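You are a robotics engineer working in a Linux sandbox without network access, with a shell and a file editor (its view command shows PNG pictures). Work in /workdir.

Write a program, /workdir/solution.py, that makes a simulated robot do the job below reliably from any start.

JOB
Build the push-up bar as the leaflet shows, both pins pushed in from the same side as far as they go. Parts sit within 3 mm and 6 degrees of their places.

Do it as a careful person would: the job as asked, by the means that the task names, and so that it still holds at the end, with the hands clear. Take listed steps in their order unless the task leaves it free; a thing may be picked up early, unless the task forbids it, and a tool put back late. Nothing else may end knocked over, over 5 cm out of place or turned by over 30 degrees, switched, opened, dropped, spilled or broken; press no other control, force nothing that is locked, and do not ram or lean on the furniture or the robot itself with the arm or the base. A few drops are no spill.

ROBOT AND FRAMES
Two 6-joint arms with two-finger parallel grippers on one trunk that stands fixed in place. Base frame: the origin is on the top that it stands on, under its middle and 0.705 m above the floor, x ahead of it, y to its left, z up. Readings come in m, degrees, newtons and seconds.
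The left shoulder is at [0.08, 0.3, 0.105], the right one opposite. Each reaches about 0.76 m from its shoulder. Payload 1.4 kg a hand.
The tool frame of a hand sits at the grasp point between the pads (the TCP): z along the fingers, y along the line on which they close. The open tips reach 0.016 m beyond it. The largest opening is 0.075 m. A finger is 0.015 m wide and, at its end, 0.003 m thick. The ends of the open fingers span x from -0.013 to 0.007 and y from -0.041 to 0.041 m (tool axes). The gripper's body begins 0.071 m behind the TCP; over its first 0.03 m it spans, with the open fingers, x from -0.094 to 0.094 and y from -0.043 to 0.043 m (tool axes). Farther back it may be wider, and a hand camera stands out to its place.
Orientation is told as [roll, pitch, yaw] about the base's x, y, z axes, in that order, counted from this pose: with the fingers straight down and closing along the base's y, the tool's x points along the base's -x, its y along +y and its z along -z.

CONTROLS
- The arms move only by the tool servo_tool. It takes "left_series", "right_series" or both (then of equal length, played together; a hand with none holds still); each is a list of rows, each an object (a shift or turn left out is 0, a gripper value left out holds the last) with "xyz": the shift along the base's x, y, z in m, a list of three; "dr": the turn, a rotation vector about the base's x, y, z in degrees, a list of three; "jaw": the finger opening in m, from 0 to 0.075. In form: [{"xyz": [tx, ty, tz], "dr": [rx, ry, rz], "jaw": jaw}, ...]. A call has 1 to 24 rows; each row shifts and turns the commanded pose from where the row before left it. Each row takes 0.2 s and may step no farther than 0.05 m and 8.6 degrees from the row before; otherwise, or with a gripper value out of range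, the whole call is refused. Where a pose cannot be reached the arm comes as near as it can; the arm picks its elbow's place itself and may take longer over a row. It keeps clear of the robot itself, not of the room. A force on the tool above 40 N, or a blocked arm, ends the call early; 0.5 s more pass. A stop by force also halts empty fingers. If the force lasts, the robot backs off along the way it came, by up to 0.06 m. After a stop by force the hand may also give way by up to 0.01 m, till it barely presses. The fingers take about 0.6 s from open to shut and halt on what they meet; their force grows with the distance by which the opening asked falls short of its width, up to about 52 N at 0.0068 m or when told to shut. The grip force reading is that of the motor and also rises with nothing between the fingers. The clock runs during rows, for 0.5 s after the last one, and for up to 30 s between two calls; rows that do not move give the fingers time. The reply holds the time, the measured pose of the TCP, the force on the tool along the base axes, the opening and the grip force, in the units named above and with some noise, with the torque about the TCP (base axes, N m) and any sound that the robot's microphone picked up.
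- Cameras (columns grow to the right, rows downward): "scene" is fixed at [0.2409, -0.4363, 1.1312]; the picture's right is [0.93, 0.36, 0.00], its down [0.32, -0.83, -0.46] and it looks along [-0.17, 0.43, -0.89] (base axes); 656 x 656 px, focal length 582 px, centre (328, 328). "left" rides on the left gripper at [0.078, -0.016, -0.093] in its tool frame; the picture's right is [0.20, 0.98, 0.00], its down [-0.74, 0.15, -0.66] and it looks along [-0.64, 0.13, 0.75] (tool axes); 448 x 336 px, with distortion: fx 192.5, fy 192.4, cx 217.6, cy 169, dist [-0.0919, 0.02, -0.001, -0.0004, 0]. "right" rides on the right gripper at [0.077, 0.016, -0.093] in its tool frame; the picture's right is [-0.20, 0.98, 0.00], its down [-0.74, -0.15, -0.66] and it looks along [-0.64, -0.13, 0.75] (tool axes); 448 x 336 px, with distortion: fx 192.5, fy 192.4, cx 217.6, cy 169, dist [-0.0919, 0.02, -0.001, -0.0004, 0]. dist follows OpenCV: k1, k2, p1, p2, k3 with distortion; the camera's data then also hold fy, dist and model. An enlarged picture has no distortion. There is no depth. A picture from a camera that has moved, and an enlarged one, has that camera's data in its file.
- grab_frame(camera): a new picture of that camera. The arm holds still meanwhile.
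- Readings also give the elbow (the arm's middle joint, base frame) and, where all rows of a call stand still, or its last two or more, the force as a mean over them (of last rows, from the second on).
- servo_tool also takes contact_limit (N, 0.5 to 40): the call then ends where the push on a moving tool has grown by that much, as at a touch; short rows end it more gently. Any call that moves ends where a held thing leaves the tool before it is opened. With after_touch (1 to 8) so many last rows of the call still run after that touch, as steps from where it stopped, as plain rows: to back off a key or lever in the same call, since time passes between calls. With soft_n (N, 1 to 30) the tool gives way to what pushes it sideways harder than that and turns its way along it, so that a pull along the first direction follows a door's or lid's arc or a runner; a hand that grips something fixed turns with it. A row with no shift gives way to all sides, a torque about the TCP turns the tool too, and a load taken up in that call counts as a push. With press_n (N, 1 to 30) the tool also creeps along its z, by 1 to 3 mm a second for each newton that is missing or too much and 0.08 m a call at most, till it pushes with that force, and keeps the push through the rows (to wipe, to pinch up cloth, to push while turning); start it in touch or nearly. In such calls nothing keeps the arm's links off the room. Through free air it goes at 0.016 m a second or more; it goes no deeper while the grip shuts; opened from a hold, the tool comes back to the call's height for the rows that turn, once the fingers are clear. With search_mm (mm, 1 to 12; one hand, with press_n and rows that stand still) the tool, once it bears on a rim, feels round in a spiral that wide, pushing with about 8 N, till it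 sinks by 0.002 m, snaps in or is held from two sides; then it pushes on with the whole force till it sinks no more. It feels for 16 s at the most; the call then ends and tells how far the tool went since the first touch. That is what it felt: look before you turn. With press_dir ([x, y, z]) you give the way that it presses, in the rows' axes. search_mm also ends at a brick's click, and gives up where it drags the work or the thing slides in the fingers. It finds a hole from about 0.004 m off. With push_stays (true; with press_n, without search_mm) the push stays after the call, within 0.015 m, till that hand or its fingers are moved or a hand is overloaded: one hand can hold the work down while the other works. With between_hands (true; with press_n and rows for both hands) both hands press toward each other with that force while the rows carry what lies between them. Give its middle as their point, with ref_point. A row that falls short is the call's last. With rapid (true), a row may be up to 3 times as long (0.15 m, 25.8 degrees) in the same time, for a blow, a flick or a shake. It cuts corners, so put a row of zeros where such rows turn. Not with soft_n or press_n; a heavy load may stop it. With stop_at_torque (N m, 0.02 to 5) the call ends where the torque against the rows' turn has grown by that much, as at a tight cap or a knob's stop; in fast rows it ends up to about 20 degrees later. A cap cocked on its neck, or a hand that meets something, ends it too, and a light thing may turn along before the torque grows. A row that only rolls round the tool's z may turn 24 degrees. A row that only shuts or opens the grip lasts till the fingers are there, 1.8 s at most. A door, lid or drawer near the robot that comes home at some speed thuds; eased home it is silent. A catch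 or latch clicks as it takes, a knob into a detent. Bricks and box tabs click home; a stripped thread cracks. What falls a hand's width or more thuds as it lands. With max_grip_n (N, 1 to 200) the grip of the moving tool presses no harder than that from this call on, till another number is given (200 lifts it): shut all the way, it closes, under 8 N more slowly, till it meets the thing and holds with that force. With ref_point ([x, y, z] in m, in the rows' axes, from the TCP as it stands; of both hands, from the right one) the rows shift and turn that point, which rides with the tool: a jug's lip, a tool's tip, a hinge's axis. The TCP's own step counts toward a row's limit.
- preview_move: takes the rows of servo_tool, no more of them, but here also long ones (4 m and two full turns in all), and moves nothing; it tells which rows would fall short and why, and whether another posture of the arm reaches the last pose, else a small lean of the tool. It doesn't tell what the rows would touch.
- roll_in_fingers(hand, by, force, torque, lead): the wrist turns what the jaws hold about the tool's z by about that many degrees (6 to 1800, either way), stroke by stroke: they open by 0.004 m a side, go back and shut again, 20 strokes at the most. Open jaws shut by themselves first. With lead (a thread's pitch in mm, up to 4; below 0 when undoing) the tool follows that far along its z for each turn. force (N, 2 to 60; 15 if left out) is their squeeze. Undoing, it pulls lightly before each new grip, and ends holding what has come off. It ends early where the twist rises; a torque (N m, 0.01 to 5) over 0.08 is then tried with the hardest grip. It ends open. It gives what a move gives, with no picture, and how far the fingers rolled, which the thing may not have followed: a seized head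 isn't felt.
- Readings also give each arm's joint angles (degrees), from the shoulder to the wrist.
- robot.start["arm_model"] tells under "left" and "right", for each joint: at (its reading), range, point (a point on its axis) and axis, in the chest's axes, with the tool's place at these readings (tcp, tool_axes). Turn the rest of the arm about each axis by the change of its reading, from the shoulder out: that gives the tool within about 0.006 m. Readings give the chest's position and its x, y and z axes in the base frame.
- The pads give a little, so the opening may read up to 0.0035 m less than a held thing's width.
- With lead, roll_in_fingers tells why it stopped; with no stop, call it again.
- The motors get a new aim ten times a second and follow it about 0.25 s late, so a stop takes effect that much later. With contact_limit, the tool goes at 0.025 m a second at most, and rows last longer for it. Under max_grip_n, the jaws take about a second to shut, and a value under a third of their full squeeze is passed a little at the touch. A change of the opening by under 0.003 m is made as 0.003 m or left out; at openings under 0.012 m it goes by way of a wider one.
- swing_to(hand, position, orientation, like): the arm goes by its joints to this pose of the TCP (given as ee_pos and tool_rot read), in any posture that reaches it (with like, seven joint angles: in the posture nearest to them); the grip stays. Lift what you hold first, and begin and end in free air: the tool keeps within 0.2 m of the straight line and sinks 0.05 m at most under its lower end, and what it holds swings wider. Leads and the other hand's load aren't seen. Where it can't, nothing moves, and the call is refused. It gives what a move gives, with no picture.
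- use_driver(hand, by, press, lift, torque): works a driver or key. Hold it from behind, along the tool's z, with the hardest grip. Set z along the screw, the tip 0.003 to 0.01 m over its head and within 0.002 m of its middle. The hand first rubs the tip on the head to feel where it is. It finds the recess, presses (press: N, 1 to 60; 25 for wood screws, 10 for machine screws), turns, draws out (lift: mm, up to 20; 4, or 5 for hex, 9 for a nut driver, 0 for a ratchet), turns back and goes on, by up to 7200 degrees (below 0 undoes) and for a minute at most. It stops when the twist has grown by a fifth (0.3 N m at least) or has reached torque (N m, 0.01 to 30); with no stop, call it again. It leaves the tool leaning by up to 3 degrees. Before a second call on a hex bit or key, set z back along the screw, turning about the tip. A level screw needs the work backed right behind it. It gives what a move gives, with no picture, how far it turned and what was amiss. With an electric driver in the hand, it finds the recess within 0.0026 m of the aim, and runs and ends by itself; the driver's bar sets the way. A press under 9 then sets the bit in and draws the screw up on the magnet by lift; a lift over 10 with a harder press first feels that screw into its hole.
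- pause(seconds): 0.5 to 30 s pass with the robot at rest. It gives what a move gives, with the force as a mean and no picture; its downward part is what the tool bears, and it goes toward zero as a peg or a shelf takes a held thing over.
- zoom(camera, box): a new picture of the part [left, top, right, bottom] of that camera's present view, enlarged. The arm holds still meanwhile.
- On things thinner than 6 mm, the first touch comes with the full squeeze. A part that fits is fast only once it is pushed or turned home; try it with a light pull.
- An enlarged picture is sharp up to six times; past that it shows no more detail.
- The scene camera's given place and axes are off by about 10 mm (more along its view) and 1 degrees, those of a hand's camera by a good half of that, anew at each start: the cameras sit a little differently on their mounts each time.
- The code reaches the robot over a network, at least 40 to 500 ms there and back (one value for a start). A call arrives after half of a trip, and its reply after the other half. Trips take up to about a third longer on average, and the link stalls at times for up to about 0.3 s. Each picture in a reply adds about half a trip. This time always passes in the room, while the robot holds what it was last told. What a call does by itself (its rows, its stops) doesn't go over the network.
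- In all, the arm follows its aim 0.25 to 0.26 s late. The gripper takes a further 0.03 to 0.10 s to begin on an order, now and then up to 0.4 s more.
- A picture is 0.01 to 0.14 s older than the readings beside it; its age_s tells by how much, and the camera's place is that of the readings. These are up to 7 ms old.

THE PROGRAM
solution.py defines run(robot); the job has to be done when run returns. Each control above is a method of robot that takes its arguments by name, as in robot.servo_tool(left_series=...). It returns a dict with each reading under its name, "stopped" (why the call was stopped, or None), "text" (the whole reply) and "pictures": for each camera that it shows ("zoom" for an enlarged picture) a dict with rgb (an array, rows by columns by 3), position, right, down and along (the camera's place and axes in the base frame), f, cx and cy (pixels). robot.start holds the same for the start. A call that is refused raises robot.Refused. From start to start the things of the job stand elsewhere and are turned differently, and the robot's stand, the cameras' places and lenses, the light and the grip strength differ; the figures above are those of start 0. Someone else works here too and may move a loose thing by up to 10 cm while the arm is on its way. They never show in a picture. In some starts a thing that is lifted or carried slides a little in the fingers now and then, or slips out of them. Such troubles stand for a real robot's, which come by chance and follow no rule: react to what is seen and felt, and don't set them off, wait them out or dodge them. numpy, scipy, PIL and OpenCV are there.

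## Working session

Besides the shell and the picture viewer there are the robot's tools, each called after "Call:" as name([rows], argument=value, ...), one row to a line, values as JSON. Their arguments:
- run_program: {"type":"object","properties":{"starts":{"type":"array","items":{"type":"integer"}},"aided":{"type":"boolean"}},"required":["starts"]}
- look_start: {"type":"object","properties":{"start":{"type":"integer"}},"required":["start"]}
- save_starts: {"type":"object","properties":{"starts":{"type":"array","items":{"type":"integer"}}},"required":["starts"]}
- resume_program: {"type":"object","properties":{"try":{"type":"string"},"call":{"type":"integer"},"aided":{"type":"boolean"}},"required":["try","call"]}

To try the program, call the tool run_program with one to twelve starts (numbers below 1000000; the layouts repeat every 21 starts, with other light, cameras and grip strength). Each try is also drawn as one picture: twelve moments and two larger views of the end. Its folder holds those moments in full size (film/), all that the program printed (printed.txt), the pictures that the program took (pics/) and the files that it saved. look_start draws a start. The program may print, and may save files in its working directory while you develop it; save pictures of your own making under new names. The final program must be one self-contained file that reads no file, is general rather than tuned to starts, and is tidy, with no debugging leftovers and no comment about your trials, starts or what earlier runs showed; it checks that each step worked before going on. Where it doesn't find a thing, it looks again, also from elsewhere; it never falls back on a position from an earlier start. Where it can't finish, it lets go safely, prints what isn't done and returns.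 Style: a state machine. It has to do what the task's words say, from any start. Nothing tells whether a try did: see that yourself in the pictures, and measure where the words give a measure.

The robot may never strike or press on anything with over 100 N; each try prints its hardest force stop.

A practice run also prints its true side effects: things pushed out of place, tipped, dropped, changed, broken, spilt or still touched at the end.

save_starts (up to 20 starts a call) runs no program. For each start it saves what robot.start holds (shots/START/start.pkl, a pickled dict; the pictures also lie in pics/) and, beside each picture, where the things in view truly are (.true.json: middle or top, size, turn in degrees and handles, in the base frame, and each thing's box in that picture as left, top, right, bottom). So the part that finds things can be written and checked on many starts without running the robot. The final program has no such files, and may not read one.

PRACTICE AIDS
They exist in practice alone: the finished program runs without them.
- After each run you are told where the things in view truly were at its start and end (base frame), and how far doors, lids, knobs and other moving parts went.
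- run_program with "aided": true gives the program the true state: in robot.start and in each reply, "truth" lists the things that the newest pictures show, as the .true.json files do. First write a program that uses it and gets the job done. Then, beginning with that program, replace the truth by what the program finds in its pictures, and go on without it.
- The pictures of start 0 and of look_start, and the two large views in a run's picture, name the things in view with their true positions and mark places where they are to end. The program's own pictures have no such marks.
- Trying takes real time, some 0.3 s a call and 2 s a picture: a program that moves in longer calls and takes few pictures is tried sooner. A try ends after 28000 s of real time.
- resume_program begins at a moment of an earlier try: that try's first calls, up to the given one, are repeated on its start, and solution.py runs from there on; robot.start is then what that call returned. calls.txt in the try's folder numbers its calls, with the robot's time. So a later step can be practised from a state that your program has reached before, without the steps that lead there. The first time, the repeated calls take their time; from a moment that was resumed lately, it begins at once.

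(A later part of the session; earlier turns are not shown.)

```bash
cd /workdir; cat src/job.py
```

```text
# ------------------------------------------------------------ state machine

class State(enum.Enum):
    WAKE = enum.auto()          # lift the hands and check how the cameras sit
    SURVEY = enum.auto()        # find everything, and note which seats are filled
    CHOOSE = enum.auto()        # take the leaflet's next step and plan a grasp
    FETCH = enum.auto()         # grip the part and lift it
    CARRY = enum.auto()         # bring it before its seat, or over a spot to lay it on
    ENTER = enum.auto()         # line it up and start it into the seat
    PUSH = enum.auto()          # push it home
    LAY = enum.auto()           # lay it down, to grip it anew
    RELEASE = enum.auto()       # let go
    PRESS = enum.auto()         # press a pin's head home with the fingertips
    CHECK = enum.auto()         # draw the hand back, and see that the part stays
    INSPECT = enum.auto()       # with the hands clear, check the whole work
    RECOVER = enum.auto()       # back out after a setback
    GIVE_UP = enum.auto()       # put down what is held and tell what is not done
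    DONE = enum.auto()


MOST_SETBACKS, MOST_DETOURS = 20, 12
WORK_AREA = corners(np.linspace(0.12, 0.55, 8), np.linspace(-0.22, 0.38, 10), (0.01, 0.1))
SEARCH_AREAS = corners((0.1, 0.28, 0.46), (-0.24, -0.06, 0.12, 0.3), [0.0])
PARKING = {"left": [[-bearing, -15, 90, 70, 90, 0] for bearing in (50, 70)],
           "right": [[-bearing, *rest, 90, 0] for bearing in (60, 45, 85)
                     for rest in ([0, 90, 70], [30, 65, 55])]}


def leaflet(world):
    """The seats, in the order in which the leaflet fills them."""
    upright, _, bar, pin, _ = (part.kind for part in world.parts)
    sockets = {name: Body("socket", socket_shape(), parent=Body("end", None, pose(x * EX), world.sole))
               for name, x in (("first", -SOCKET_X), ("second", SOCKET_X))}
    forks = Body("forks", parent=Body("middle", None, pose(HOLE_Z * EZ), world.sole))
    return [*(Seat(name + " upright", upright, socket, TENON, 0.01, marks=[socket])
              for name, socket in sockets.items()),
            Seat("grip bar", bar, forks, UPRIGHT_TOP - HOLE_Z + BAR_RADIUS, SOCKET_X, marks=[*sockets.values()]),
            *(Seat(name + " pin", pin, Body("hole", None, facing_y(-1, UPRIGHT_HALF, 0, HOLE_Z), socket),
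                   PIN_SHAFT, snug=0.001, marks=[socket, forks]) for name, socket in sockets.items())]


class Job:
    def __init__(self, robot):
        self.robot, self.world = robot, World(robot)
        self.arm, self.helper = self.world.arms["left"], self.world.arms["right"]
        self.seats = leaflet(self.world)
        self.pin_seats = self.seats[-2:]
        self.at_first = None        # the scene camera's picture before anything was touched
        self.keep_out = []          # room that belongs to other things
        self.lookers = [self.arm]   # the arms whose cameras are on the work
        self.part = self.grasp = self.target = None
        self.play = IN_FINGERS      # how far the held part may be from where it is believed to be
        self.way_out = None         # a tool pose to which the arm can back out in a straight line
        self.lifted = None          # the joint angles at which the held part was lifted
        self.retried = False        # whether its target has had a second try since it was chosen
        self.setbacks, self.detours = [], 0

    def run(self, state=State.WAKE):
        while state is not State.DONE:
            try:
                state = self.step(state)
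            except (Setback, self.robot.Refused, ValueError) as trouble:
                self.setbacks.append(trouble)
                weight = sum(getattr(setback, "weight", 1) for setback in self.setbacks)
                state = State.RECOVER if weight <= MOST_SETBACKS else State.GIVE_UP

    def step(self, state):
        return getattr(self, state.name.lower())()

    # ---- moving

    def holding(self):
        return self.part is not None and self.part.parent is self.arm.hold

    def mate(self, arm):
        return self.helper if arm is self.arm else self.arm

    def grips(self):
        """Whether the fingers stand as far apart as the part is wide."""
        return abs(self.arm.width - self.grasp.width) < min(0.007, 0.6 * self.grasp.width)

    def planner(self, arm, leave_out=None, mate=None):
        """A planner for an arm. The other arm's bodies may be given as they are going to stand."""
        things = [thing for thing in self.world.things() if thing is not leave_out and thing.parent is not arm.hold]
        feet = [self.arm.links[0], self.helper.links[0]]
        return Planner(arm, [self.world.stand, *feet, *things, *self.keep_out], mate or self.mate(arm).bodies)

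    def travel(self, arm, goal):
        """Takes an arm through free air to a tool pose or to joint angles."""
        q = goal if goal.ndim == 1 else arm.joints_for(goal)
        if joint_margin(q) < 1:
            raise Setback("the %s arm cannot reach there" % arm.hand)
        load = apply(inv(arm.tool.pose), self.part.cloud()) if self.holding() and arm is self.arm else ()
        arm.swing(self.planner(arm).route(q, arm.width, load))

    def parking(self, arm):
        """The outward posture in which an arm hides least of the work from the scene camera."""
        return min(np.array(PARKING[arm.hand], float),
                   key=lambda q: Solids(arm.ghost(q)).hide(self.world.eye, WORK_AREA).sum())

    def park(self, arm):
        """An arm that holds a part goes back over the place where that lay."""
        laden = arm is self.arm and self.holding() and self.lifted is not None
        goal = self.lifted if laden else self.parking(arm)
        if np.abs(goal - arm.q).max() > 5:
            self.travel(arm, goal)
        self.lookers = [self.arm]

    def bring(self, distance, speed=0.06):
        """Takes the held part in a straight line to that distance from its target."""
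        self.arm.line(self.tool_at(self.target.back(distance)), speed, free=distance > self.target.depth)

    def tool_at(self, where):
        """The tool pose that puts the held part at a pose."""
        return where @ inv(self.part.pose) @ self.arm.tool.pose

    def held_grasp(self):
        return replace(self.grasp, pose=inv(self.part.pose) @ self.arm.tool.pose, cost=0.0)

    def hover(self, target):
        """Takes the held part through free air to just before a target."""
        twin = self.planner(self.arm).put(target, self.held_grasp())[1]
        if twin is None:
            raise Setback("the place for the %s is out of reach" % self.part.name)
        self.part.local = self.part.local @ inv(twin)
        goal, self.way_out = self.tool_at(target.back(target.depth + HOVER)), None
        self.travel(self.arm, goal)
        self.target, self.way_out = target, goal

    def open_hand(self):
        """Opens the fingers a little wider than the part, ready to draw back along them."""
        self.arm.grip(self.grasp.opening)
        self.way_out = self.arm.tool.pose @ pose(-stand_off(self.part.kind, self.grasp) * EZ)

    def let_go(self):
        self.arm.relax()
        self.open_hand()
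        self.part.place(self.part.pose)

    def fingertips_behind(self, distance):
        """The tool pose at which the shut fingertips are that far from the head of a pin that is home."""
        frame, axes = self.target.body.pose, self.arm.tool.pose[:3, :3]
        tool = pose(frame[:3, 3] - 0.013 * axes[:, 2], axes)
        tips = apply(inv(frame) @ tool, np.linspace(*finger_sections(1)[:2], 17).reshape(-1, 3))
        foremost = tips[np.hypot(*tips[:, :2].T) < PIN_RADIUS - 0.001, 2].min()
        return shifted(tool, (PIN_HEAD + distance - foremost) * frame[:3, 2])

    def back_out(self):
        goal, self.way_out = self.way_out, None
        if goal is not None:
            self.arm.line(goal, free=False, overrun=4)

    # ---- looking

    def expect(self, points, loose):
        """Looks at the work; whatever is loose has to be about where it is believed to be."""
        missing = self.world.look(self.lookers, points, loose)
        if any(body in loose or body is self.arm.tool for body in missing):
            raise Setback("not seen as expected: " + ", ".join(body.name for body in missing))

    def expect_part(self, seated=False):
        part = self.part
        loose = {part: self.world.play(part)} | (self.marks() if seated else {})
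        self.expect(np.vstack([part.cloud(), around(part.pose[:3, 3], 0.04)]), loose)

    def straighten(self, seat):
        """Takes a seat to be as it is when nothing strains it."""
        for mark in seat.marks:
            mark.local = np.eye(4)

    def marks(self):
        """The target's marks, set straight, with the leeway that they and the sole have."""
        self.straighten(self.target)
        return {mark: WOBBLY for mark in self.target.marks} | {self.world.sole: FLAT for _ in self.target.marks}

    def sight(self):
        """Looks at the held part and at its target. Returns how the part stands to that."""
        part, target = self.part, self.target
        if not self.grips():
            raise Setback("the %s has slipped from the fingers" % part.name)
        mouth = apply(target.back(target.depth), np.vstack(part.shape.hulls))
        ends = apply(target.body.pose, corners((-target.span, target.span), [0], [0]))
        points = np.vstack([part.cloud(), mouth, *(around(end, 0.03) for end in ends)])
        self.expect(points, {self.arm.hold: self.play} | self.marks())
        if self.play is SLID:
            self.play = IN_FINGERS
        return target.offset(part)

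    def take_bearings(self, arm, point, cost, tries=3):
        """Tries viewpoints for a point until the arm's camera has shown how its hand truly stands."""
        for view in itertools.islice(self.planner(arm).viewpoints(point, cost), tries):
            self.travel(arm, view)
            if not self.world.look([arm], around(point, 0.12), {}) and arm.drift.q is not None:
                return True
        return False

    def side_view(self, seat, bodies):
        """The point before a seat's mouth, and what it costs a camera to see that from the side."""
        frame, solids = seat.body.pose, Solids(bodies)
        points = apply(frame, np.outer(np.linspace(0.002, 0.05, 5), EZ))

        def cost(camera, _):
            sight = camera.pose[:3, 3] - frame[:3, 3]
            return (3 * abs(unit(sight) @ frame[:3, 2] - 0.5) + 4 * abs(unit(sight)[2] - 0.3)
                    + 4 * np.linalg.norm(sight) + 5 * solids.hide(camera, points).mean())

        return points[2], cost

    def watch(self):
        """Sets the helper's camera where it sees the mouth of the target from the side."""
        helper = self.helper
        bodies = [body for body in self.world.blockers() if body not in (*helper.bodies, self.part)]
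        if self.take_bearings(helper, *self.side_view(self.target, bodies)):
            self.lookers = [self.arm, helper]
        else:
            self.park(helper)
        return helper in self.lookers

    def stages(self):
        """Yields places in free air beside the sole where the helper could see the held pin from the side."""
        arm, seat, sole, grasp = self.arm, self.target, self.world.sole.pose, self.held_grasp()
        start = seat.back(seat.depth)
        for shift, swing, tilt in itertools.product((0.21, 0.13, 0.3, -0.13), (0, 25, -25), (0, 15, -15)):
            where = pose(start[:3, 3] + shift * sole[:3, 0] + 0.02 * EZ, turn(EZ, swing) @ start[:3, :3])
            stage = Seat("stage", seat.kind, Body("stage", None, where @ spin(EX, tilt)))
            twin = self.planner(arm).put(stage, grasp)[1]
            if twin is not None:
                ghost = arm.ghost(arm.joints_for(stage.back(HOVER) @ twin @ grasp.pose, 1))
                views = self.planner(self.helper, self.part, ghost).viewpoints(*self.side_view(stage, ghost))
                if next(views, None) is not None:
                    yield stage

    def show_pin(self):
        """A pin's tilt in the fingers shows only from the side. Where the helper has no such view
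        of the pin's seat, it is shown the pin elsewhere."""
        for stage in itertools.islice(self.stages(), 3):
            self.hover(stage)
            if self.watch():
                self.sight()
                self.play = STEADY
                break
        self.park(self.helper)

    def searches(self, thing, overview):
        """Pictures in which to seek a thing, each with the centre and radius of its area and its
        arm: first the scene camera's, where that shows something new, then those of the hands."""
        world, last = self.world, thing.pose[:3, 3] * [1, 1, 0]
        leads = fresh_places(overview, self.at_first, thing, world.covers(thing)) if thing in world.parts else []
        for centre in leads:
            yield world.zoom(around(centre, 0.13) * [1, 1, 0.3]), centre, 0.07, None
        if thing in world.parts:
            yield world.zoom(around(last, 0.16) * [1, 1, 0.3]), last, 0.14, None
        else:
            yield overview, WORK_AREA.mean(0), 0.42, None
        machine = Solids(world.blockers())
        hidden = [centre for centre in SEARCH_AREAS
                  if not overview.shows(around(centre, 0.04) * [1, 1, 0] + 0.03 * EZ, machine).all()]
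        for centre in [*leads[:1], last, *sorted(hidden, key=lambda centre: np.linalg.norm(centre - last))][:6]:
            arm = world.arms["left" if centre[1] > 0 else "right"]
            self.park(self.mate(arm))
            self.take_bearings(arm, centre, lambda camera, _: gap(camera.pose, pose(centre + 0.35 * EZ))[0], 1)
            yield world.zoom(around(centre, 0.3) * [1, 1, 0], arm), centre, 0.15, arm

    def seek(self, thing, overview):
        """Finds a thing that is not where it was. Returns a close picture of it."""
        world = self.world
        hints = [seat.back(0) for seat in self.seats if seat.kind is thing.kind]
        hints += [world.tray.pose @ holder for holder in thing.kind.holders]
        hints += [thing.pose] if thing in world.known else []
        world.known.discard(thing)
        for picture, centre, radius, arm in self.searches(thing, overview):
            closer = world.find(thing, picture, centre, radius, arm, hints)
            if arm:
                self.park(arm)
            if closer and (arm is None or world.confirm(thing)):
                return closer
            world.known.discard(thing)
        raise Setback("the %s is nowhere to be seen" % thing.name, 11)

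    def take_stock(self):
        """With the hands out of the way, makes sure of every thing's place and of the seats."""
        world = self.world
        self.park(self.helper)
        self.park(self.arm)
        overview = world.overview()
        self.at_first = self.at_first or overview
        for seat in self.seats:
            self.straighten(seat)
        moved = [thing for thing in (world.sole, world.tray) if not world.confirm(thing)]
        closer = [self.seek(thing, overview) for thing in moved]
        if moved:
            world.level([overview, *closer], {} if self.keep_out else {world.eye: spread((6, 6, 10), 0.6)})
        if not self.keep_out:
            self.map_table()
        loose = [part for part in world.parts if part.parent is not self.arm.hold]
        for part in [part for part in loose if not world.confirm(part)]:
            self.seek(part, overview)
        for seat in self.seats:
            seat.part = next((part for part in loose if part.kind is seat.kind and seat.is_filled_by(part)), None)
            if seat.part:
                seat.take(seat.part)

    def map_table(self):
        """Turns the sole's x toward the tray, and leaves the room beyond the tray and
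        behind the pole to other things."""
        sole, tray = self.world.sole, self.world.tray
        if sole.pose[:3, 0] @ (tray.pose - sole.pose)[:3, 3] < 0:
            sole.local = sole.local @ spin(EZ, 180)
        beyond = Shape().solid(corners((0.17, 0.6), (0.0, 0.6), (0, 0.22)))
        beyond.solid(corners((0.03, 0.6), (0.2, 0.6), (0, 0.2)))
        behind = Shape().solid(corners((-0.6, -0.05), (-0.25, 0.2), (0, 0.3)))
        self.keep_out = [Body("other things", beyond, tray.pose), Body("leaflet", behind)]

    # ---- planning

    def planners(self, part):
        """A planner for each arm with the other one parked; first the arm that holds the part or is nearer."""
        arms = [self.arm, self.helper]
        if not self.holding():
            arms.sort(key=lambda arm: np.linalg.norm(arm_foot(arm.hand) - part.pose[:3, 3]))
        return [self.planner(arm, part, other.ghost(self.parking(other))) for arm, other in (arms, arms[::-1])]

    def places(self, kind, room):
        """Free places to lay a part on, the tray first, each as a list of spots at various turns.
        They lie between things that stand on the table, so there is table under them."""
        world = self.world
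        standing = [world.sole.cloud(), world.tray.cloud(), np.array([arm_foot(hand) for hand in SIDE])]
        table = ConvexHull(np.vstack(standing)[:, :2]).equations
        grid = corners(np.arange(0.12, 0.6, 0.06), np.arange(-0.3, 0.4, 0.06), [0.0])
        grid = grid[(grid[:, :2] @ table[:, :2].T + table[:, 2]).max(1) < -0.02]
        grid = sorted(grid, key=lambda point: np.linalg.norm(point - world.sole.pose[:3, 3]))
        hull = np.vstack(kind.shape.hulls)
        cloud = np.vstack([hull, (hull + hull.mean(0)) / 2])
        for point in [*apply(world.tray.pose, [(-0.03, -0.04, 0), (0.04, -0.04, 0)]), *grid]:
            body, spots = Body("spot", None, pose([*point[:2], world.ground(point[None])[0]])), []
            for resting, yaw in itertools.product(kind.restings[:kind.layings], range(0, 360, 30)):
                lying = spin(EZ, yaw) @ resting
                lying = shifted(lying, -apply(lying, hull).mean(0) * [1, 1, 0])
                points = apply(body.pose @ lying, cloud)
                if room.distance(points + 0.002 * EZ).min() > 0 and np.ptp(world.ground(points)) == 0:
                    spots.append(Seat("spot", kind, body, lying=lying))
            yield spots

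    def plan(self, part, seat):
        """How to bring a part to a seat or, with no seat given, to lay it down."""
        takes, gives, plans = [], [], []
        for planner in self.planners(part):
            if not self.holding():
                takes += planner.takes(part)
            elif planner.arm is self.arm:
                takes += [Plan(1.0, planner, self.held_grasp(), np.eye(4))]
            plans = best_first([*plans, seat and plan_to(seat, takes)])
            if not (plans and plans[0].rating > FAIR) and self.detours < MOST_DETOURS:
                gives = seat and gives + planner.gives(seat)
                plans = best_first([*plans, plan_detour(self.places(part.kind, planner.room), takes, gives)])
            if plans and plans[0].rating > FAIR - DETOUR:
                break
        if not plans:
            raise Setback("no way to bring the %s to its place" % part.name, 7)
        return plans[0]

    def choose_side(self, pin):
        """Both pins go in from one side, the one where the hands have more room."""
        def face(side):
            for seat in self.pin_seats:
                seat.body.local = facing_y(side, UPRIGHT_HALF, 0, HOLE_Z)

        def ease(side):
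            face(side)
            return min(max((plan.rating for planner in self.planners(pin) for plan in planner.gives(seat)),
                           default=-9.0) for seat in self.pin_seats)

        face(-1 if ease(-1) > 0.1 else max((-1, 1), key=ease))

    # ---- states

    def wake(self):
        for arm in (self.arm, self.helper):
            arm.swing([arm.q + [0, -4, -6, -2, 0, 0], arm.q + [0, -14, -8, -4, 0, 0]])
            pictures = [self.world.zoom(arm.fingertips(), arm)]
            self.park(arm)
            pictures.append(self.world.zoom(arm.fingertips(), arm))
            self.world.aim_hand_camera(arm, pictures)
        self.world.aim_scene_camera()
        return State.SURVEY

    def survey(self):
        self.take_stock()
        return State.CHOOSE

    def choose(self):
        seat = next((seat for seat in self.seats if seat.part is None), None)
        if seat is None:
            return State.INSPECT
        if not self.holding():
            spare = [part for part in self.world.parts
                     if part.kind is seat.kind and all(part is not other.part for other in self.seats)]
            self.part = min(spare, key=lambda part: gap(part.pose, seat.back(0))[0])
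        if seat is self.pin_seats[0] and not self.pin_seats[1].part and not seat.is_entered_by(self.part):
            self.choose_side(self.part)
        plan = self.plan(self.part, seat if self.part.kind is seat.kind else None)
        if plan.planner.arm is not self.arm:
            self.arm, self.helper = self.helper, self.arm
            self.park(self.helper)
        self.part.local = self.part.local @ plan.twin
        self.grasp, self.target, self.retried = plan.grasp, plan.target, False
        return State.CARRY if self.holding() else State.FETCH

    def fetch(self):
        arm, part, grasp = self.arm, self.part, self.grasp
        if abs(arm.width - grasp.opening) > 0.003:
            arm.grip(grasp.opening)
        joints = inverse(arm.hand, part.pose @ grasp.pose)
        if arm.drift.q is None and not self.take_bearings(
                arm, part.pose[:3, 3], lambda _, q: np.linalg.norm(q - joints) / 100):
            raise Setback("the %s hand's camera shows nothing that is known" % arm.hand)
        start = stand_off(part.kind, grasp)
        self.travel(arm, part.pose @ grasp.pose @ pose(-start * EZ))
        self.way_out = arm.tool.pose
        for back in (start - 0.012, 0.015, 0.0):
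            self.expect_part()
            arm.line(part.pose @ grasp.pose @ pose(-back * EZ))
        arm.grip(0.0)
        if not self.grips():
            raise Setback("the fingers did not close on the %s" % part.name)
        entered = self.target.is_entered_by(part)
        arm.hold.local, part.parent, part.local = np.eye(4), arm.hold, inv(grasp.pose)
        self.play = IN_FINGERS
        if entered:
            part.place(nearest_twin(part.kind, part.pose, self.target.back(0)), arm.hold)
            self.way_out = self.tool_at(self.target.back(self.target.depth + HOVER))
            self.lifted = arm.joints_for(self.way_out)
            return State.PUSH
        self.way_out = shifted(arm.tool.pose, LIFT * EZ)
        self.lifted = arm.joints_for(shifted(self.way_out, 0.02 * EZ))
        self.back_out()
        return State.CARRY

    def carry(self):
        target = self.target
        self.hover(target)
        watched = (target in self.pin_seats or self.retried) and self.watch()
        if target in self.pin_seats and not watched:
            self.show_pin()
            self.hover(target)
        self.sight()
        return State.ENTER if target in self.seats else State.LAY

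    def enter(self):
        seat, misses = self.target, 0
        for attempt in range(8):
            self.bring(seat.depth + 0.005, 0.04)
            if self.sight()[1] < 0.0012 + 0.0001 * attempt:
                self.bring(seat.depth - 0.008, 0.04)
                self.sight()
                if seat.is_entered_by(self.part):
                    return State.PUSH
                misses += 1
            self.bring(seat.depth + 0.023)
            if misses == 3:
                break
        raise Setback("the %s does not go in" % seat.name)

    def push(self):
        """In short stages, and at the end a little past home, so that the part truly bears.
        A part that sticks near home is let go, to settle, be pressed or be gripped anew."""
        seat, past = self.target, 0.002
        short, enough = seat.offset(self.part)[0], 0.005 if seat in self.pin_seats else seat.snug
        while past < 0.007 and seat.is_entered_by(self.part):
            aim = short - 0.014 if short > 0.018 else -past
            self.straighten(seat)
            self.bring(aim, 0.04)
            before, short = short, self.sight()[0]
            if aim < 0 and short < enough:
                return State.RELEASE
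            if aim < 0 or before - short < 0.004:
                past += 0.0015
        if seat.is_entered_by(self.part) and short < seat.depth / 3:
            return State.RELEASE
        raise Setback("the %s does not go home" % seat.name)

    def lay(self):
        self.bring(0.008)
        self.sight()
        self.bring(-0.001, 0.03)
        self.detours += 1
        return State.RELEASE

    def release(self):
        self.let_go()
        return State.PRESS if self.target in self.pin_seats else State.CHECK

    def press(self):
        """A pin springs back a little as it is let go. Pressed and eased off slowly, it stays."""
        arm, pin, seat = self.arm, self.part, self.target
        pin.place(pin.pose, seat.body)
        arm.line(self.fingertips_behind(seat.offset(pin)[0] + 0.014), free=False)
        arm.grip(0.0)
        self.way_out = arm.tool.pose
        self.expect_part(seated=True)
        for past in (0.003, 0.005):
            for distance in (-past, 0.012):
                arm.line(self.fingertips_behind(distance), 0.02, free=False)
            seat.take(pin)
            self.expect_part(seated=True)
            if seat.offset(pin)[0] < seat.snug:
                break
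        self.open_hand()
        return State.CHECK

    def check(self):
        part, target = self.part, self.target
        self.back_out()
        target.take(part)
        self.expect_part(seated=True)
        if target in self.seats:
            if not target.is_filled_by(part):
                raise Setback("the %s is not home" % target.name)
            target.part = part
            target.take(part)
        self.park(self.helper)
        return State.CHOOSE

    def inspect(self):
        self.take_stock()
        if any(seat.part is None for seat in self.seats):
            raise Setback("a part has come loose")
        print("The push-up bar is built, with both pins pushed home from the same side.")
        return State.DONE

    def recover(self):
        """A part that is still held gets a second try before everything is looked over again."""
        arm, self.play = self.arm, SLID
        for each in (self.arm, self.helper):
            each.drift.unsettle()
            each.rebase()
        if self.holding() and not self.grips():
            self.part.place(self.part.pose)
            self.world.known.discard(self.part)
        if arm.shut and not self.holding():
            arm.grip(self.grasp.opening)
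        self.back_out()
        if self.holding() and not self.retried:
            self.retried = True
            return State.CARRY
        if self.grasp:
            arm.failures.append(self.tool_at(self.target.back(0)) if self.holding()
                                else self.part.pose @ self.grasp.pose)
        return State.SURVEY

    def give_up(self):
        for step in (self.recover, self.set_down, lambda: self.park(self.helper), lambda: self.park(self.arm)):
            with contextlib.suppress(Setback, self.robot.Refused, ValueError):
                step()
        undone = ", ".join(seat.name for seat in self.seats if seat.part is None)
        print("Not done: %s (%s)." % (undone or "the last check", self.setbacks[-1]))
        return State.DONE

    def set_down(self):
        """Lays a held part on a free spot or, failing that, on whatever lies under it."""
        if self.holding():
            with contextlib.suppress(Setback):
                self.hover(self.plan(self.part, None).target)
            cloud = self.part.cloud()
            drop = (cloud[:, 2] - self.world.ground(cloud)).min()
            self.arm.line(shifted(self.arm.tool.pose, -drop * EZ), free=False)
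            self.let_go()
            self.back_out()


def run(robot):
    Job(robot).run()
```

```bash
cd /workdir; cat src/head.py src/kin.py src/shapes.py
```

```text
"""Builds the push-up bar: two uprights into the sole, the grip bar into their forks,
then both locking pins from one side.

Every thing has a model whose edges are fitted to the pictures of the scene camera and the
hand cameras. A planner picks grasps that the arm can reach both where a part lies and where
it belongs. The state machine at the end of the file works through the leaflet's steps.
"""
import contextlib
import enum
import itertools
import math
from dataclasses import dataclass, field, replace

import cv2
import numpy as np
from scipy.linalg import block_diag
from scipy.spatial import ConvexHull
from scipy.spatial.transform import Rotation


class Setback(Exception):
    """A step has not gone as planned. The less another try can mend it, the more it weighs."""

    def __init__(self, text, weight=1):
        super().__init__(text)
        self.weight = weight


# ---------------------------------------------------------------- geometry

EX, EY, EZ = np.eye(3)


def unit(v):
    v = np.asarray(v, float)
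    return v / np.linalg.norm(v)


def rot(vector):
    """Rotation matrix of a rotation vector in radians."""
    return cv2.Rodrigues(np.array(vector, float).reshape(3, 1))[0]


def turn(axis, degrees):
    return rot(axis * math.radians(degrees))


def rotvec(matrix):
    return Rotation.from_matrix(matrix).as_rotvec()


def pose(position=(0, 0, 0), rotation=None):
    out = np.eye(4)
    out[:3, 3] = position
    if rotation is not None:
        out[:3, :3] = rotation
    return out


def inv(t):
    return pose(-t[:3, :3].T @ t[:3, 3], t[:3, :3].T)


def apply(t, points):
    return np.asarray(points, float) @ t[:3, :3].T + t[:3, 3]


def shifted(t, shift):
    return pose(t[:3, 3] + shift, t[:3, :3])


def nudged(t, twist):
    """A pose moved by a shift and a turn in its own axes."""
    return t @ pose(twist[:3], rot(twist[3:]))


def twist_to(a, b):
    step = inv(a) @ b
    return np.r_[step[:3, 3], rotvec(step[:3, :3])]


def gap(a, b):
    """Distance in m and angle in degrees between two poses."""
    twist = twist_to(a, b)
    return np.linalg.norm(twist[:3]), math.degrees(np.linalg.norm(twist[3:]))


def between(a, b, share):
    return nudged(a, share * twist_to(a, b))


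def spread(mm, degrees):
    """Covariance of a pose from its standard deviations, one or three of each kind."""
    return np.diag(np.r_[np.ones(3) * mm / 1000, np.ones(3) * np.radians(degrees)] ** 2 + 1e-12)


# -------------------------------------------------------------- kinematics

TOOL_DOWN = np.diag([-1.0, 1.0, -1.0])
JOINT_LOW = np.array([-148.0, -88, 2, -88, 2, -118])
JOINT_HIGH = np.array([173.0, 118, 175, 88, 178, 118])
UPPER_ARM, FOREARM, FOREARM_RISE, WRIST_LINK = 0.264, 0.245, 0.06, 0.074
SHOULDER_OUT, SHOULDER_UP = 0.02, 0.105
WRIST_TO_TCP = np.array([0.044, 0.0, 0.1662])
SIDE = {"left": 1.0, "right": -1.0}


def arm_foot(hand):
    return np.array([0.06, 0.3 * SIDE[hand], 0.0])


def links(hand, q):
    """Poses of the foot, the upper arm, the forearm, the wrist link and the tool."""
    s = SIDE[hand]
    foot = pose(arm_foot(hand), turn(EZ, -s * q[0]))
    upper = foot @ pose([SHOULDER_OUT, 0, SHOULDER_UP], turn(EY, q[1]))
    fore = upper @ pose([0, 0, UPPER_ARM], turn(EY, q[2] - 90))
    wrist = fore @ pose([FOREARM, 0, FOREARM_RISE], turn(EY, q[3] - 90))
    roll = turn(EX, s * (q[4] - 90)) @ turn(EZ, s * q[5]) @ TOOL_DOWN
    return foot, upper, fore, wrist, wrist @ pose(roll @ WRIST_TO_TCP - WRIST_LINK * EZ, roll)


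def forward(hand, q):
    return links(hand, q)[-1]


def inverse(hand, tool):
    """Joint angles for a tool pose (elbow up), or None beyond the arm's length."""
    s = SIDE[hand]
    wrist = tool[:3, 3] - tool[:3, :3] @ WRIST_TO_TCP - arm_foot(hand)
    bearing = math.degrees(math.atan2(wrist[1], wrist[0]))
    r = turn(EZ, -bearing) @ tool[:3, :3] @ TOOL_DOWN
    pitch = math.atan2(r[0, 2], r[2, 2])
    roll = -math.asin(max(-1.0, min(1.0, r[1, 2])))
    spin = math.atan2(r[1, 0], r[1, 1])
    out = math.hypot(wrist[0], wrist[1]) + WRIST_LINK * math.sin(pitch) - SHOULDER_OUT
    up = wrist[2] + WRIST_LINK * math.cos(pitch) - SHOULDER_UP
    lower = math.hypot(FOREARM, FOREARM_RISE)
    cosine = (out * out + up * up - UPPER_ARM ** 2 - lower ** 2) / (2 * UPPER_ARM * lower)
    if abs(cosine) >= 1:
        return None
    bend = math.acos(cosine)
    q2 = math.atan2(out, up) - math.atan2(lower * math.sin(bend), UPPER_ARM + lower * cosine)
    q3 = bend + math.atan2(FOREARM_RISE, FOREARM)
    q4 = pitch - q2 - q3 + math.pi
    return np.array([-s * bearing, *np.degrees([q2, q3, q4]),
                     90 + s * math.degrees(roll), s * math.degrees(spin)])


def joint_margin(q):
    """Degrees left to the nearest joint stop, or to a stretched elbow."""
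    if q is None:
        return -90.0
    return float(min((q - JOINT_LOW).min(), (JOINT_HIGH - q).min(), (q[2] - 20) / 2))


def read_tool(reply, hand):
    rotation = Rotation.from_euler("xyz", reply[hand + "_tool_rot"], degrees=True).as_matrix()
    return pose(reply[hand + "_ee_pos"], rotation @ TOOL_DOWN)


# ------------------------------------------------------------------ shapes

def rectangle(length, width):
    return np.array([[-1, -1], [1, -1], [1, 1], [-1, 1]]) * [length / 2, width / 2]


def circle(radius, count=20):
    angles = np.arange(count) * 2 * math.pi / count
    return radius * np.c_[np.cos(angles), np.sin(angles)]


def rounded(length, width, radius, count=4):
    angles = np.linspace(0, math.pi / 2, count + 1)
    centres = rectangle(length - 2 * radius, width - 2 * radius)
    return np.vstack([c + radius * np.c_[np.cos(angles + k), np.sin(angles + k)]
                      for k, c in zip(np.radians([180, 270, 0, 90]), centres)])


def level(outline, z):
    return np.c_[outline, np.full(len(outline), z)]


def corners(xs, ys, zs):
    return np.array(list(itertools.product(xs, ys, zs)), float)


def rod(a, b, radius):
    """Corners of an eight-sided rod from a to b."""
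    across = np.linalg.svd([np.subtract(b, a)])[2][1:]
    return np.vstack([end + circle(radius * 1.05, 8) @ across for end in (a, b)])


class Shape:
    """Edges that can show in a picture, and convex solids that hide or block other things.
    An edge marked as smooth shows only where it is part of the silhouette. The solids hide
    a margin beyond themselves; with gloss, the edges may seem to lie that far off."""

    def __init__(self, margin=-0.0002, gloss=0.0):
        self.margin, self.gloss = margin, gloss
        self.edges, self.solids, self.hulls = np.zeros((0, 13)), [], []

    def middle(self):
        points = np.vstack(self.hulls)
        return (points.min(0) + points.max(0)) / 2

    def edge(self, a, b, face1, face2, smooth=False):
        stops = np.linspace(a, b, math.ceil(np.linalg.norm(b - a) / 0.025) + 1)
        self.edges = np.vstack([self.edges, *([*p, *q, *face1, *face2, smooth] for p, q in zip(stops, stops[1:]))])

    def solid(self, points):
        planes = ConvexHull(points).equations
        self.solids.append(planes[np.unique(planes.round(6), axis=0, return_index=True)[1]])
        self.hulls.append(np.array(points, float))
        return self

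    def prism(self, outline, low, high, frame=np.eye(4), caps=(0, 1), smooth=False):
        """The edges of an anticlockwise outline in the frame's x-y plane, drawn out along its z."""
        ring = [apply(frame, level(outline, z)) for z in (low, high)]
        axis = frame[:3, 2]
        sides = [unit(np.cross(b - a, axis)) for a, b in zip(ring[0], np.roll(ring[0], -1, 0))]
        for i, side in enumerate(sides):
            self.edge(ring[0][i], ring[1][i], sides[i - 1], side, smooth)
            for cap in caps:
                after = ring[cap][(i + 1) % len(sides)]
                self.edge(ring[cap][i], after, side, axis * (2 * cap - 1), smooth)
        return self

    def block(self, size, low, high, at=(0, 0), caps=(0, 1)):
        outline = rectangle(*size) + at
        self.prism(outline, low, high, caps=caps)
        return self.solid(np.vstack([level(outline, low), level(outline, high)]))

    def lathe(self, profile, frame=np.eye(4), rims=None, count=36):
        """A convex profile of (radius, z), from low to high, turned about the frame's z."""
        rings = [apply(frame, level(circle(r, count), z)) for r, z in profile]
        steps = np.diff([(0, profile[0][1]), *profile, (0, profile[-1][1])], axis=0)
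        outward = circle(1, 2 * count)[1::2]
        faces = [level(dz * outward, -dr) @ frame[:3, :3].T / math.hypot(dr, dz) for dr, dz in steps]
        for k, ring in enumerate(rings):
            for i in range(count):
                self.edge(ring[i], ring[(i + 1) % count], faces[k][i], faces[k + 1][i],
                          rims is not None and k not in rims)
                if k:
                    self.edge(rings[k - 1][i], ring[i], faces[k][i - 1], faces[k][i], True)
        return self.solid(np.vstack([ring[::2] for ring in rings]))

    def loft(self, sections):
        """The silhouette of a body through four-cornered sections; the first is its tip."""
        for k, (a, b) in enumerate(zip(sections, sections[1:])):
            middle, faces = (a.mean(0) + b.mean(0)) / 2, []
            for i, j in zip(range(4), (1, 2, 3, 0)):
                face = unit(np.cross(a[j] - b[i], b[j] - a[i]))
                faces.append(face * np.sign(face @ ((a[i] + a[j] + b[i] + b[j]) / 4 - middle)))
            for i in range(4):
                self.edge(a[i], b[i], faces[i - 1], faces[i], True)
                if k == 0:
                    self.edge(a[i], a[(i + 1) % 4], faces[i], EZ, True)
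            self.solid(np.vstack([a, b]))
        return self

    def opening(self, outline, frame):
        """The rim of a hole in the face whose outward normal is the frame's z."""
        ring = apply(frame, level(outline, 0))
        for a, b in zip(ring, np.roll(ring, -1, 0)):
            self.edge(a, b, frame[:3, 2], frame[:3, 2])
        return self


class Body:
    """A thing or camera, placed relative to its parent (none: the base frame)."""

    def __init__(self, name, shape=None, local=None, parent=None):
        self.name, self.shape, self.parent = name, shape, parent
        self.local = np.eye(4) if local is None else local

    @property
    def pose(self):
        return self.local if self.parent is None else self.parent.pose @ self.local

    def place(self, where, parent=None):
        self.parent = parent
        self.local = where if parent is None else inv(parent.pose) @ where

    def chain(self):
        return [self] + (self.parent.chain() if self.parent else [])

    def cloud(self):
        return apply(self.pose, np.vstack(self.shape.hulls))


class Solids:
    """The solids of some bodies as they stand, in the base frame."""

    def __init__(self, bodies):
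        self.planes, self.owners, balls = [], [], []
        for body in bodies:
            where = body.pose
            for planes, hull in zip(body.shape.solids, body.shape.hulls):
                normals = planes[:, :3] @ where[:3, :3].T
                self.planes.append(np.c_[normals, planes[:, 3] - normals @ where[:3, 3]])
                self.owners.append(body)
                middle = hull.mean(0)
                balls.append([*apply(where, middle), np.linalg.norm(hull - middle, axis=1).max()])
        self.balls, self.stack = np.array(balls), np.vstack(self.planes)
        self.firsts = np.cumsum([0] + [len(planes) for planes in self.planes[:-1]])

    def distance(self, points):
        """At least how far each point is from the nearest solid."""
        heights = self.stack[:, :3] @ points.T + self.stack[:, 3:]
        return np.maximum.reduceat(heights, self.firsts).min(0)

    def hide(self, camera, points, owner=None):
        """Which points of the owner lie behind or in a solid, seen from the camera."""
        eye, hidden = camera.pose[:3, 3], np.zeros(len(points), bool)
        rays, centres = points - eye, self.balls[:, :3] - eye
        lengths, along = np.maximum((rays * rays).sum(1), 1e-12), centres @ rays.T
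        share = np.clip(along / lengths, 0, 1)
        apart = (centres * centres).sum(1)[:, None] - 2 * share * along + share * share * lengths
        close = apart < (self.balls[:, 3:] + 0.005) ** 2
        for k in np.flatnonzero(close.any(1)):
            near, planes, body = np.flatnonzero(close[k] & ~hidden), self.planes[k], self.owners[k]
            if body is not camera and len(near):
                margin = -0.0002 if body is owner else body.shape.margin
                height = planes[:, :3] @ eye + planes[:, 3] - margin
                slope = rays[near] @ planes[:, :3].T
                cut = -height / np.where(np.abs(slope) < 1e-12, 1e-12, slope)
                enter = np.where(slope < -1e-12, cut, 0).max(1)
                leave = np.where(slope >= -1e-12, cut, 1).min(1)
                hidden[near] = np.maximum(enter, 0) < np.minimum(leave, 1)
        return hidden


# ------------------------------------------------------- things of the job

ALONG_X = pose(rotation=np.array([EY, EZ, EX]).T)
SOLE_HEIGHT, SOCKET_X, TENON = 0.024, 0.105, 0.016
UPRIGHT_HALF, UPRIGHT_TOP, HOLE_Z = 0.025, 0.1, 0.078
BAR_RADIUS, PIN_RADIUS, PIN_HEAD, PIN_SHAFT = 0.018, 0.009, 0.018, 0.056
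TRAY_FLOOR, RACK_TOP, RACK_XS, PIN_HOLDER_XS = 0.004, 0.02, (-0.105, -0.035), (0.04, 0.105)
SOCKET = rectangle(0.021, 0.031)


def facing_y(side, y, x, z):
    return pose([x, side * y, z], turn(EX, -90 * side))


def sole_shape():
    """Origin in the middle of the top face. It stands on low feet."""
    shape = Shape().block((0.27, 0.1), 0.003 - SOLE_HEIGHT, 0)
    for end in (-1, 1):
        shape.opening(SOCKET, pose([end * SOCKET_X, 0, 0]))
    return shape


def socket_shape():
    return Shape().opening(SOCKET, np.eye(4)).solid(np.vstack([level(SOCKET, z) for z in (-TENON, 0)]))


def upright_shape():
    """Origin in the middle of the shoulder, the slot along x."""
    half, xs = 0.0249, (-0.0149, 0.0149)
    cheek = [(half, 0.0942), (0.0221, 0.0998), (0.011, 0.0998), (0.0075, 0.0942), (0.0075, 0.0602)]
    outline = np.array([(-half, 0), (half, 0), *cheek, *[(-y, z) for y, z in cheek[::-1]]])
    shape = Shape().prism(outline, *xs, ALONG_X).solid(corners(xs, (-half, half), (0, 0.0602)))
    for side in (-1, 1):
        section = cheek[:4] + [(0.0075, 0.05), (half, 0.05)]
        shape.solid([[x, side * y, z] for x in xs for y, z in section])
        shape.opening(circle(0.0048), facing_y(side, half, 0, HOLE_Z))
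    return shape.block((0.0198, 0.0298), -TENON, 0, caps=(0,))


def bar_shape():
    """Origin in the middle, the length along x, the holes along y."""
    shape = Shape().lathe([(0.0179, -0.0886), (0.0179, 0.0886)], ALONG_X)
    for end in (-1, 1):
        shape.block((0.031, 0.0135), -BAR_RADIUS, BAR_RADIUS, at=(end * 0.1045, 0))
        for side in (-1, 1):
            shape.opening(circle(0.0053), facing_y(side, 0.00675, end * SOCKET_X, 0))
    return shape


def pin_shape():
    """Origin under the head, the shaft along -z."""
    head = [(0.008, 0), (PIN_RADIUS, 0.001), (PIN_RADIUS, PIN_HEAD - 0.002), (0.007, PIN_HEAD)]
    shaft = [(0.0016, -PIN_SHAFT), (0.004, 0.0024 - PIN_SHAFT), (0.004, 0)]
    return Shape(gloss=0.0006).lathe(head, rims=(1, 2)).lathe(shaft, rims=(1,))


def tray_shape():
    """Origin on the table under the middle; with the rack, the pin holders and the bar's clips."""
    shape = Shape().prism(rounded(0.3002, 0.2206, 0.0215), 0.003, 0.0104, smooth=True)
    shape.solid(corners((-0.14, 0.14), (-0.1, 0.1), (0, TRAY_FLOOR)))
    shape.block((0.12, 0.054), TRAY_FLOOR, RACK_TOP, at=(-0.07, 0.055))
    for x in RACK_XS:
        shape.opening(rectangle(0.022, 0.032), pose([x, 0.055, RACK_TOP]))
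    for x in PIN_HOLDER_XS:
        shape.lathe([(0.012, TRAY_FLOOR), (0.012, 0.028)], pose([x, 0.055, 0]))
        shape.opening(circle(0.0068), pose([x, 0.055, 0.028]))
    for s in (-1, 1):
        shape.solid(corners((-0.135, 0.135), (s * 0.105, s * 0.109), (0.003, 0.01)))
        shape.solid(corners((s * 0.145, s * 0.149), (-0.095, 0.095), (0.003, 0.01)))
        for y in (-0.0655, -0.0445):
            shape.solid(corners((s * 0.097, s * 0.113), (y - 0.003, y + 0.003), (TRAY_FLOOR, 0.018)))
    return shape


# ----------------------------------------------------------- robot's shape

def stand_shape():
    """The arms' base plates and the camera pole, in the base frame."""
    shape = Shape(margin=0.003)
    for hand in SIDE:
        plate = rounded(0.07, 0.2, 0.007, 1) + arm_foot(hand)[:2]
        shape.prism(plate, 0, 0.002, smooth=True)
    shape.solid(rod((0, 0, 0), (0, 0, 0.045), 0.052)).solid(rod((0, 0, 0), (0, 0, 0.1), 0.036))
    return shape.solid(rod((0, 0, 0), (0, 0, 0.8), 0.021)).solid(rod((0, 0, 0.7), (0, 0, 0.85), 0.06))


def link_shapes():
    """Foot, upper arm, forearm and wrist link, each in the frame that links() gives."""
    sets = [
        [rod((0, 0, 0.003), (0, 0, 0.07), 0.038), rod((0.02, -0.04, 0.105), (0.02, 0.04, 0.105), 0.04)],
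        [corners((-0.035, 0.035), (-0.04, 0.04), (0, UPPER_ARM + 0.04))],
        [corners((-0.04, 0.07), (-0.045, 0.045), (-0.03, 0.09)),
         corners((0.05, FOREARM + 0.03), (-0.033, 0.033), (0.03, 0.09))],
        [corners((-0.03, 0.035), (-0.035, 0.035), (-0.06, 0.03)),
         rod((0.03, 0, -WRIST_LINK), (0.085, 0, -WRIST_LINK), 0.03)],
    ]
    shapes = [Shape(margin=0.012) for _ in sets]
    for shape, solids in zip(shapes, sets):
        for points in solids:
            shape.solid(points)
    return shapes


def palm_shape():
    shape = Shape(margin=0.005).solid(corners((-0.094, 0.012), (-0.043, 0.043), (-0.09, -0.06)))
    shape.solid(rod((-0.044, 0, -0.085), (-0.044, 0, -0.18), 0.03))
    return shape.solid(rod((-0.02, 0, -0.125), (0.06, 0, -0.12), 0.008))


def finger_sections(side):
    """Cross sections of a finger from its tip back, with its pad in the plane y = 0."""
    table = [(0.016, 0.0057, -0.0047, 0.0029, 0.0026), (0.0, 0.0068, -0.0184, 0.0047, 0.006),
             (-0.02, 0.0085, -0.0316, 0.0087, 0.0118), (-0.04, 0.0089, -0.0453, 0.0168, 0.02),
             (-0.052, 0.01, -0.092, 0.028, 0.028), (-0.07, 0.01, -0.092, 0.032, 0.032)]
    return np.array([[(front, 0, z), (front, side * thick, z), (back, side * stout, z), (back, 0, z)]
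                     for z, front, back, thick, stout in table])


def finger_shape(side):
    sections = finger_sections(side)
    shape = Shape(margin=0.002).loft(sections[:4])
    return shape.solid(np.vstack(sections[3:5])).solid(np.vstack(sections[4:]))
```

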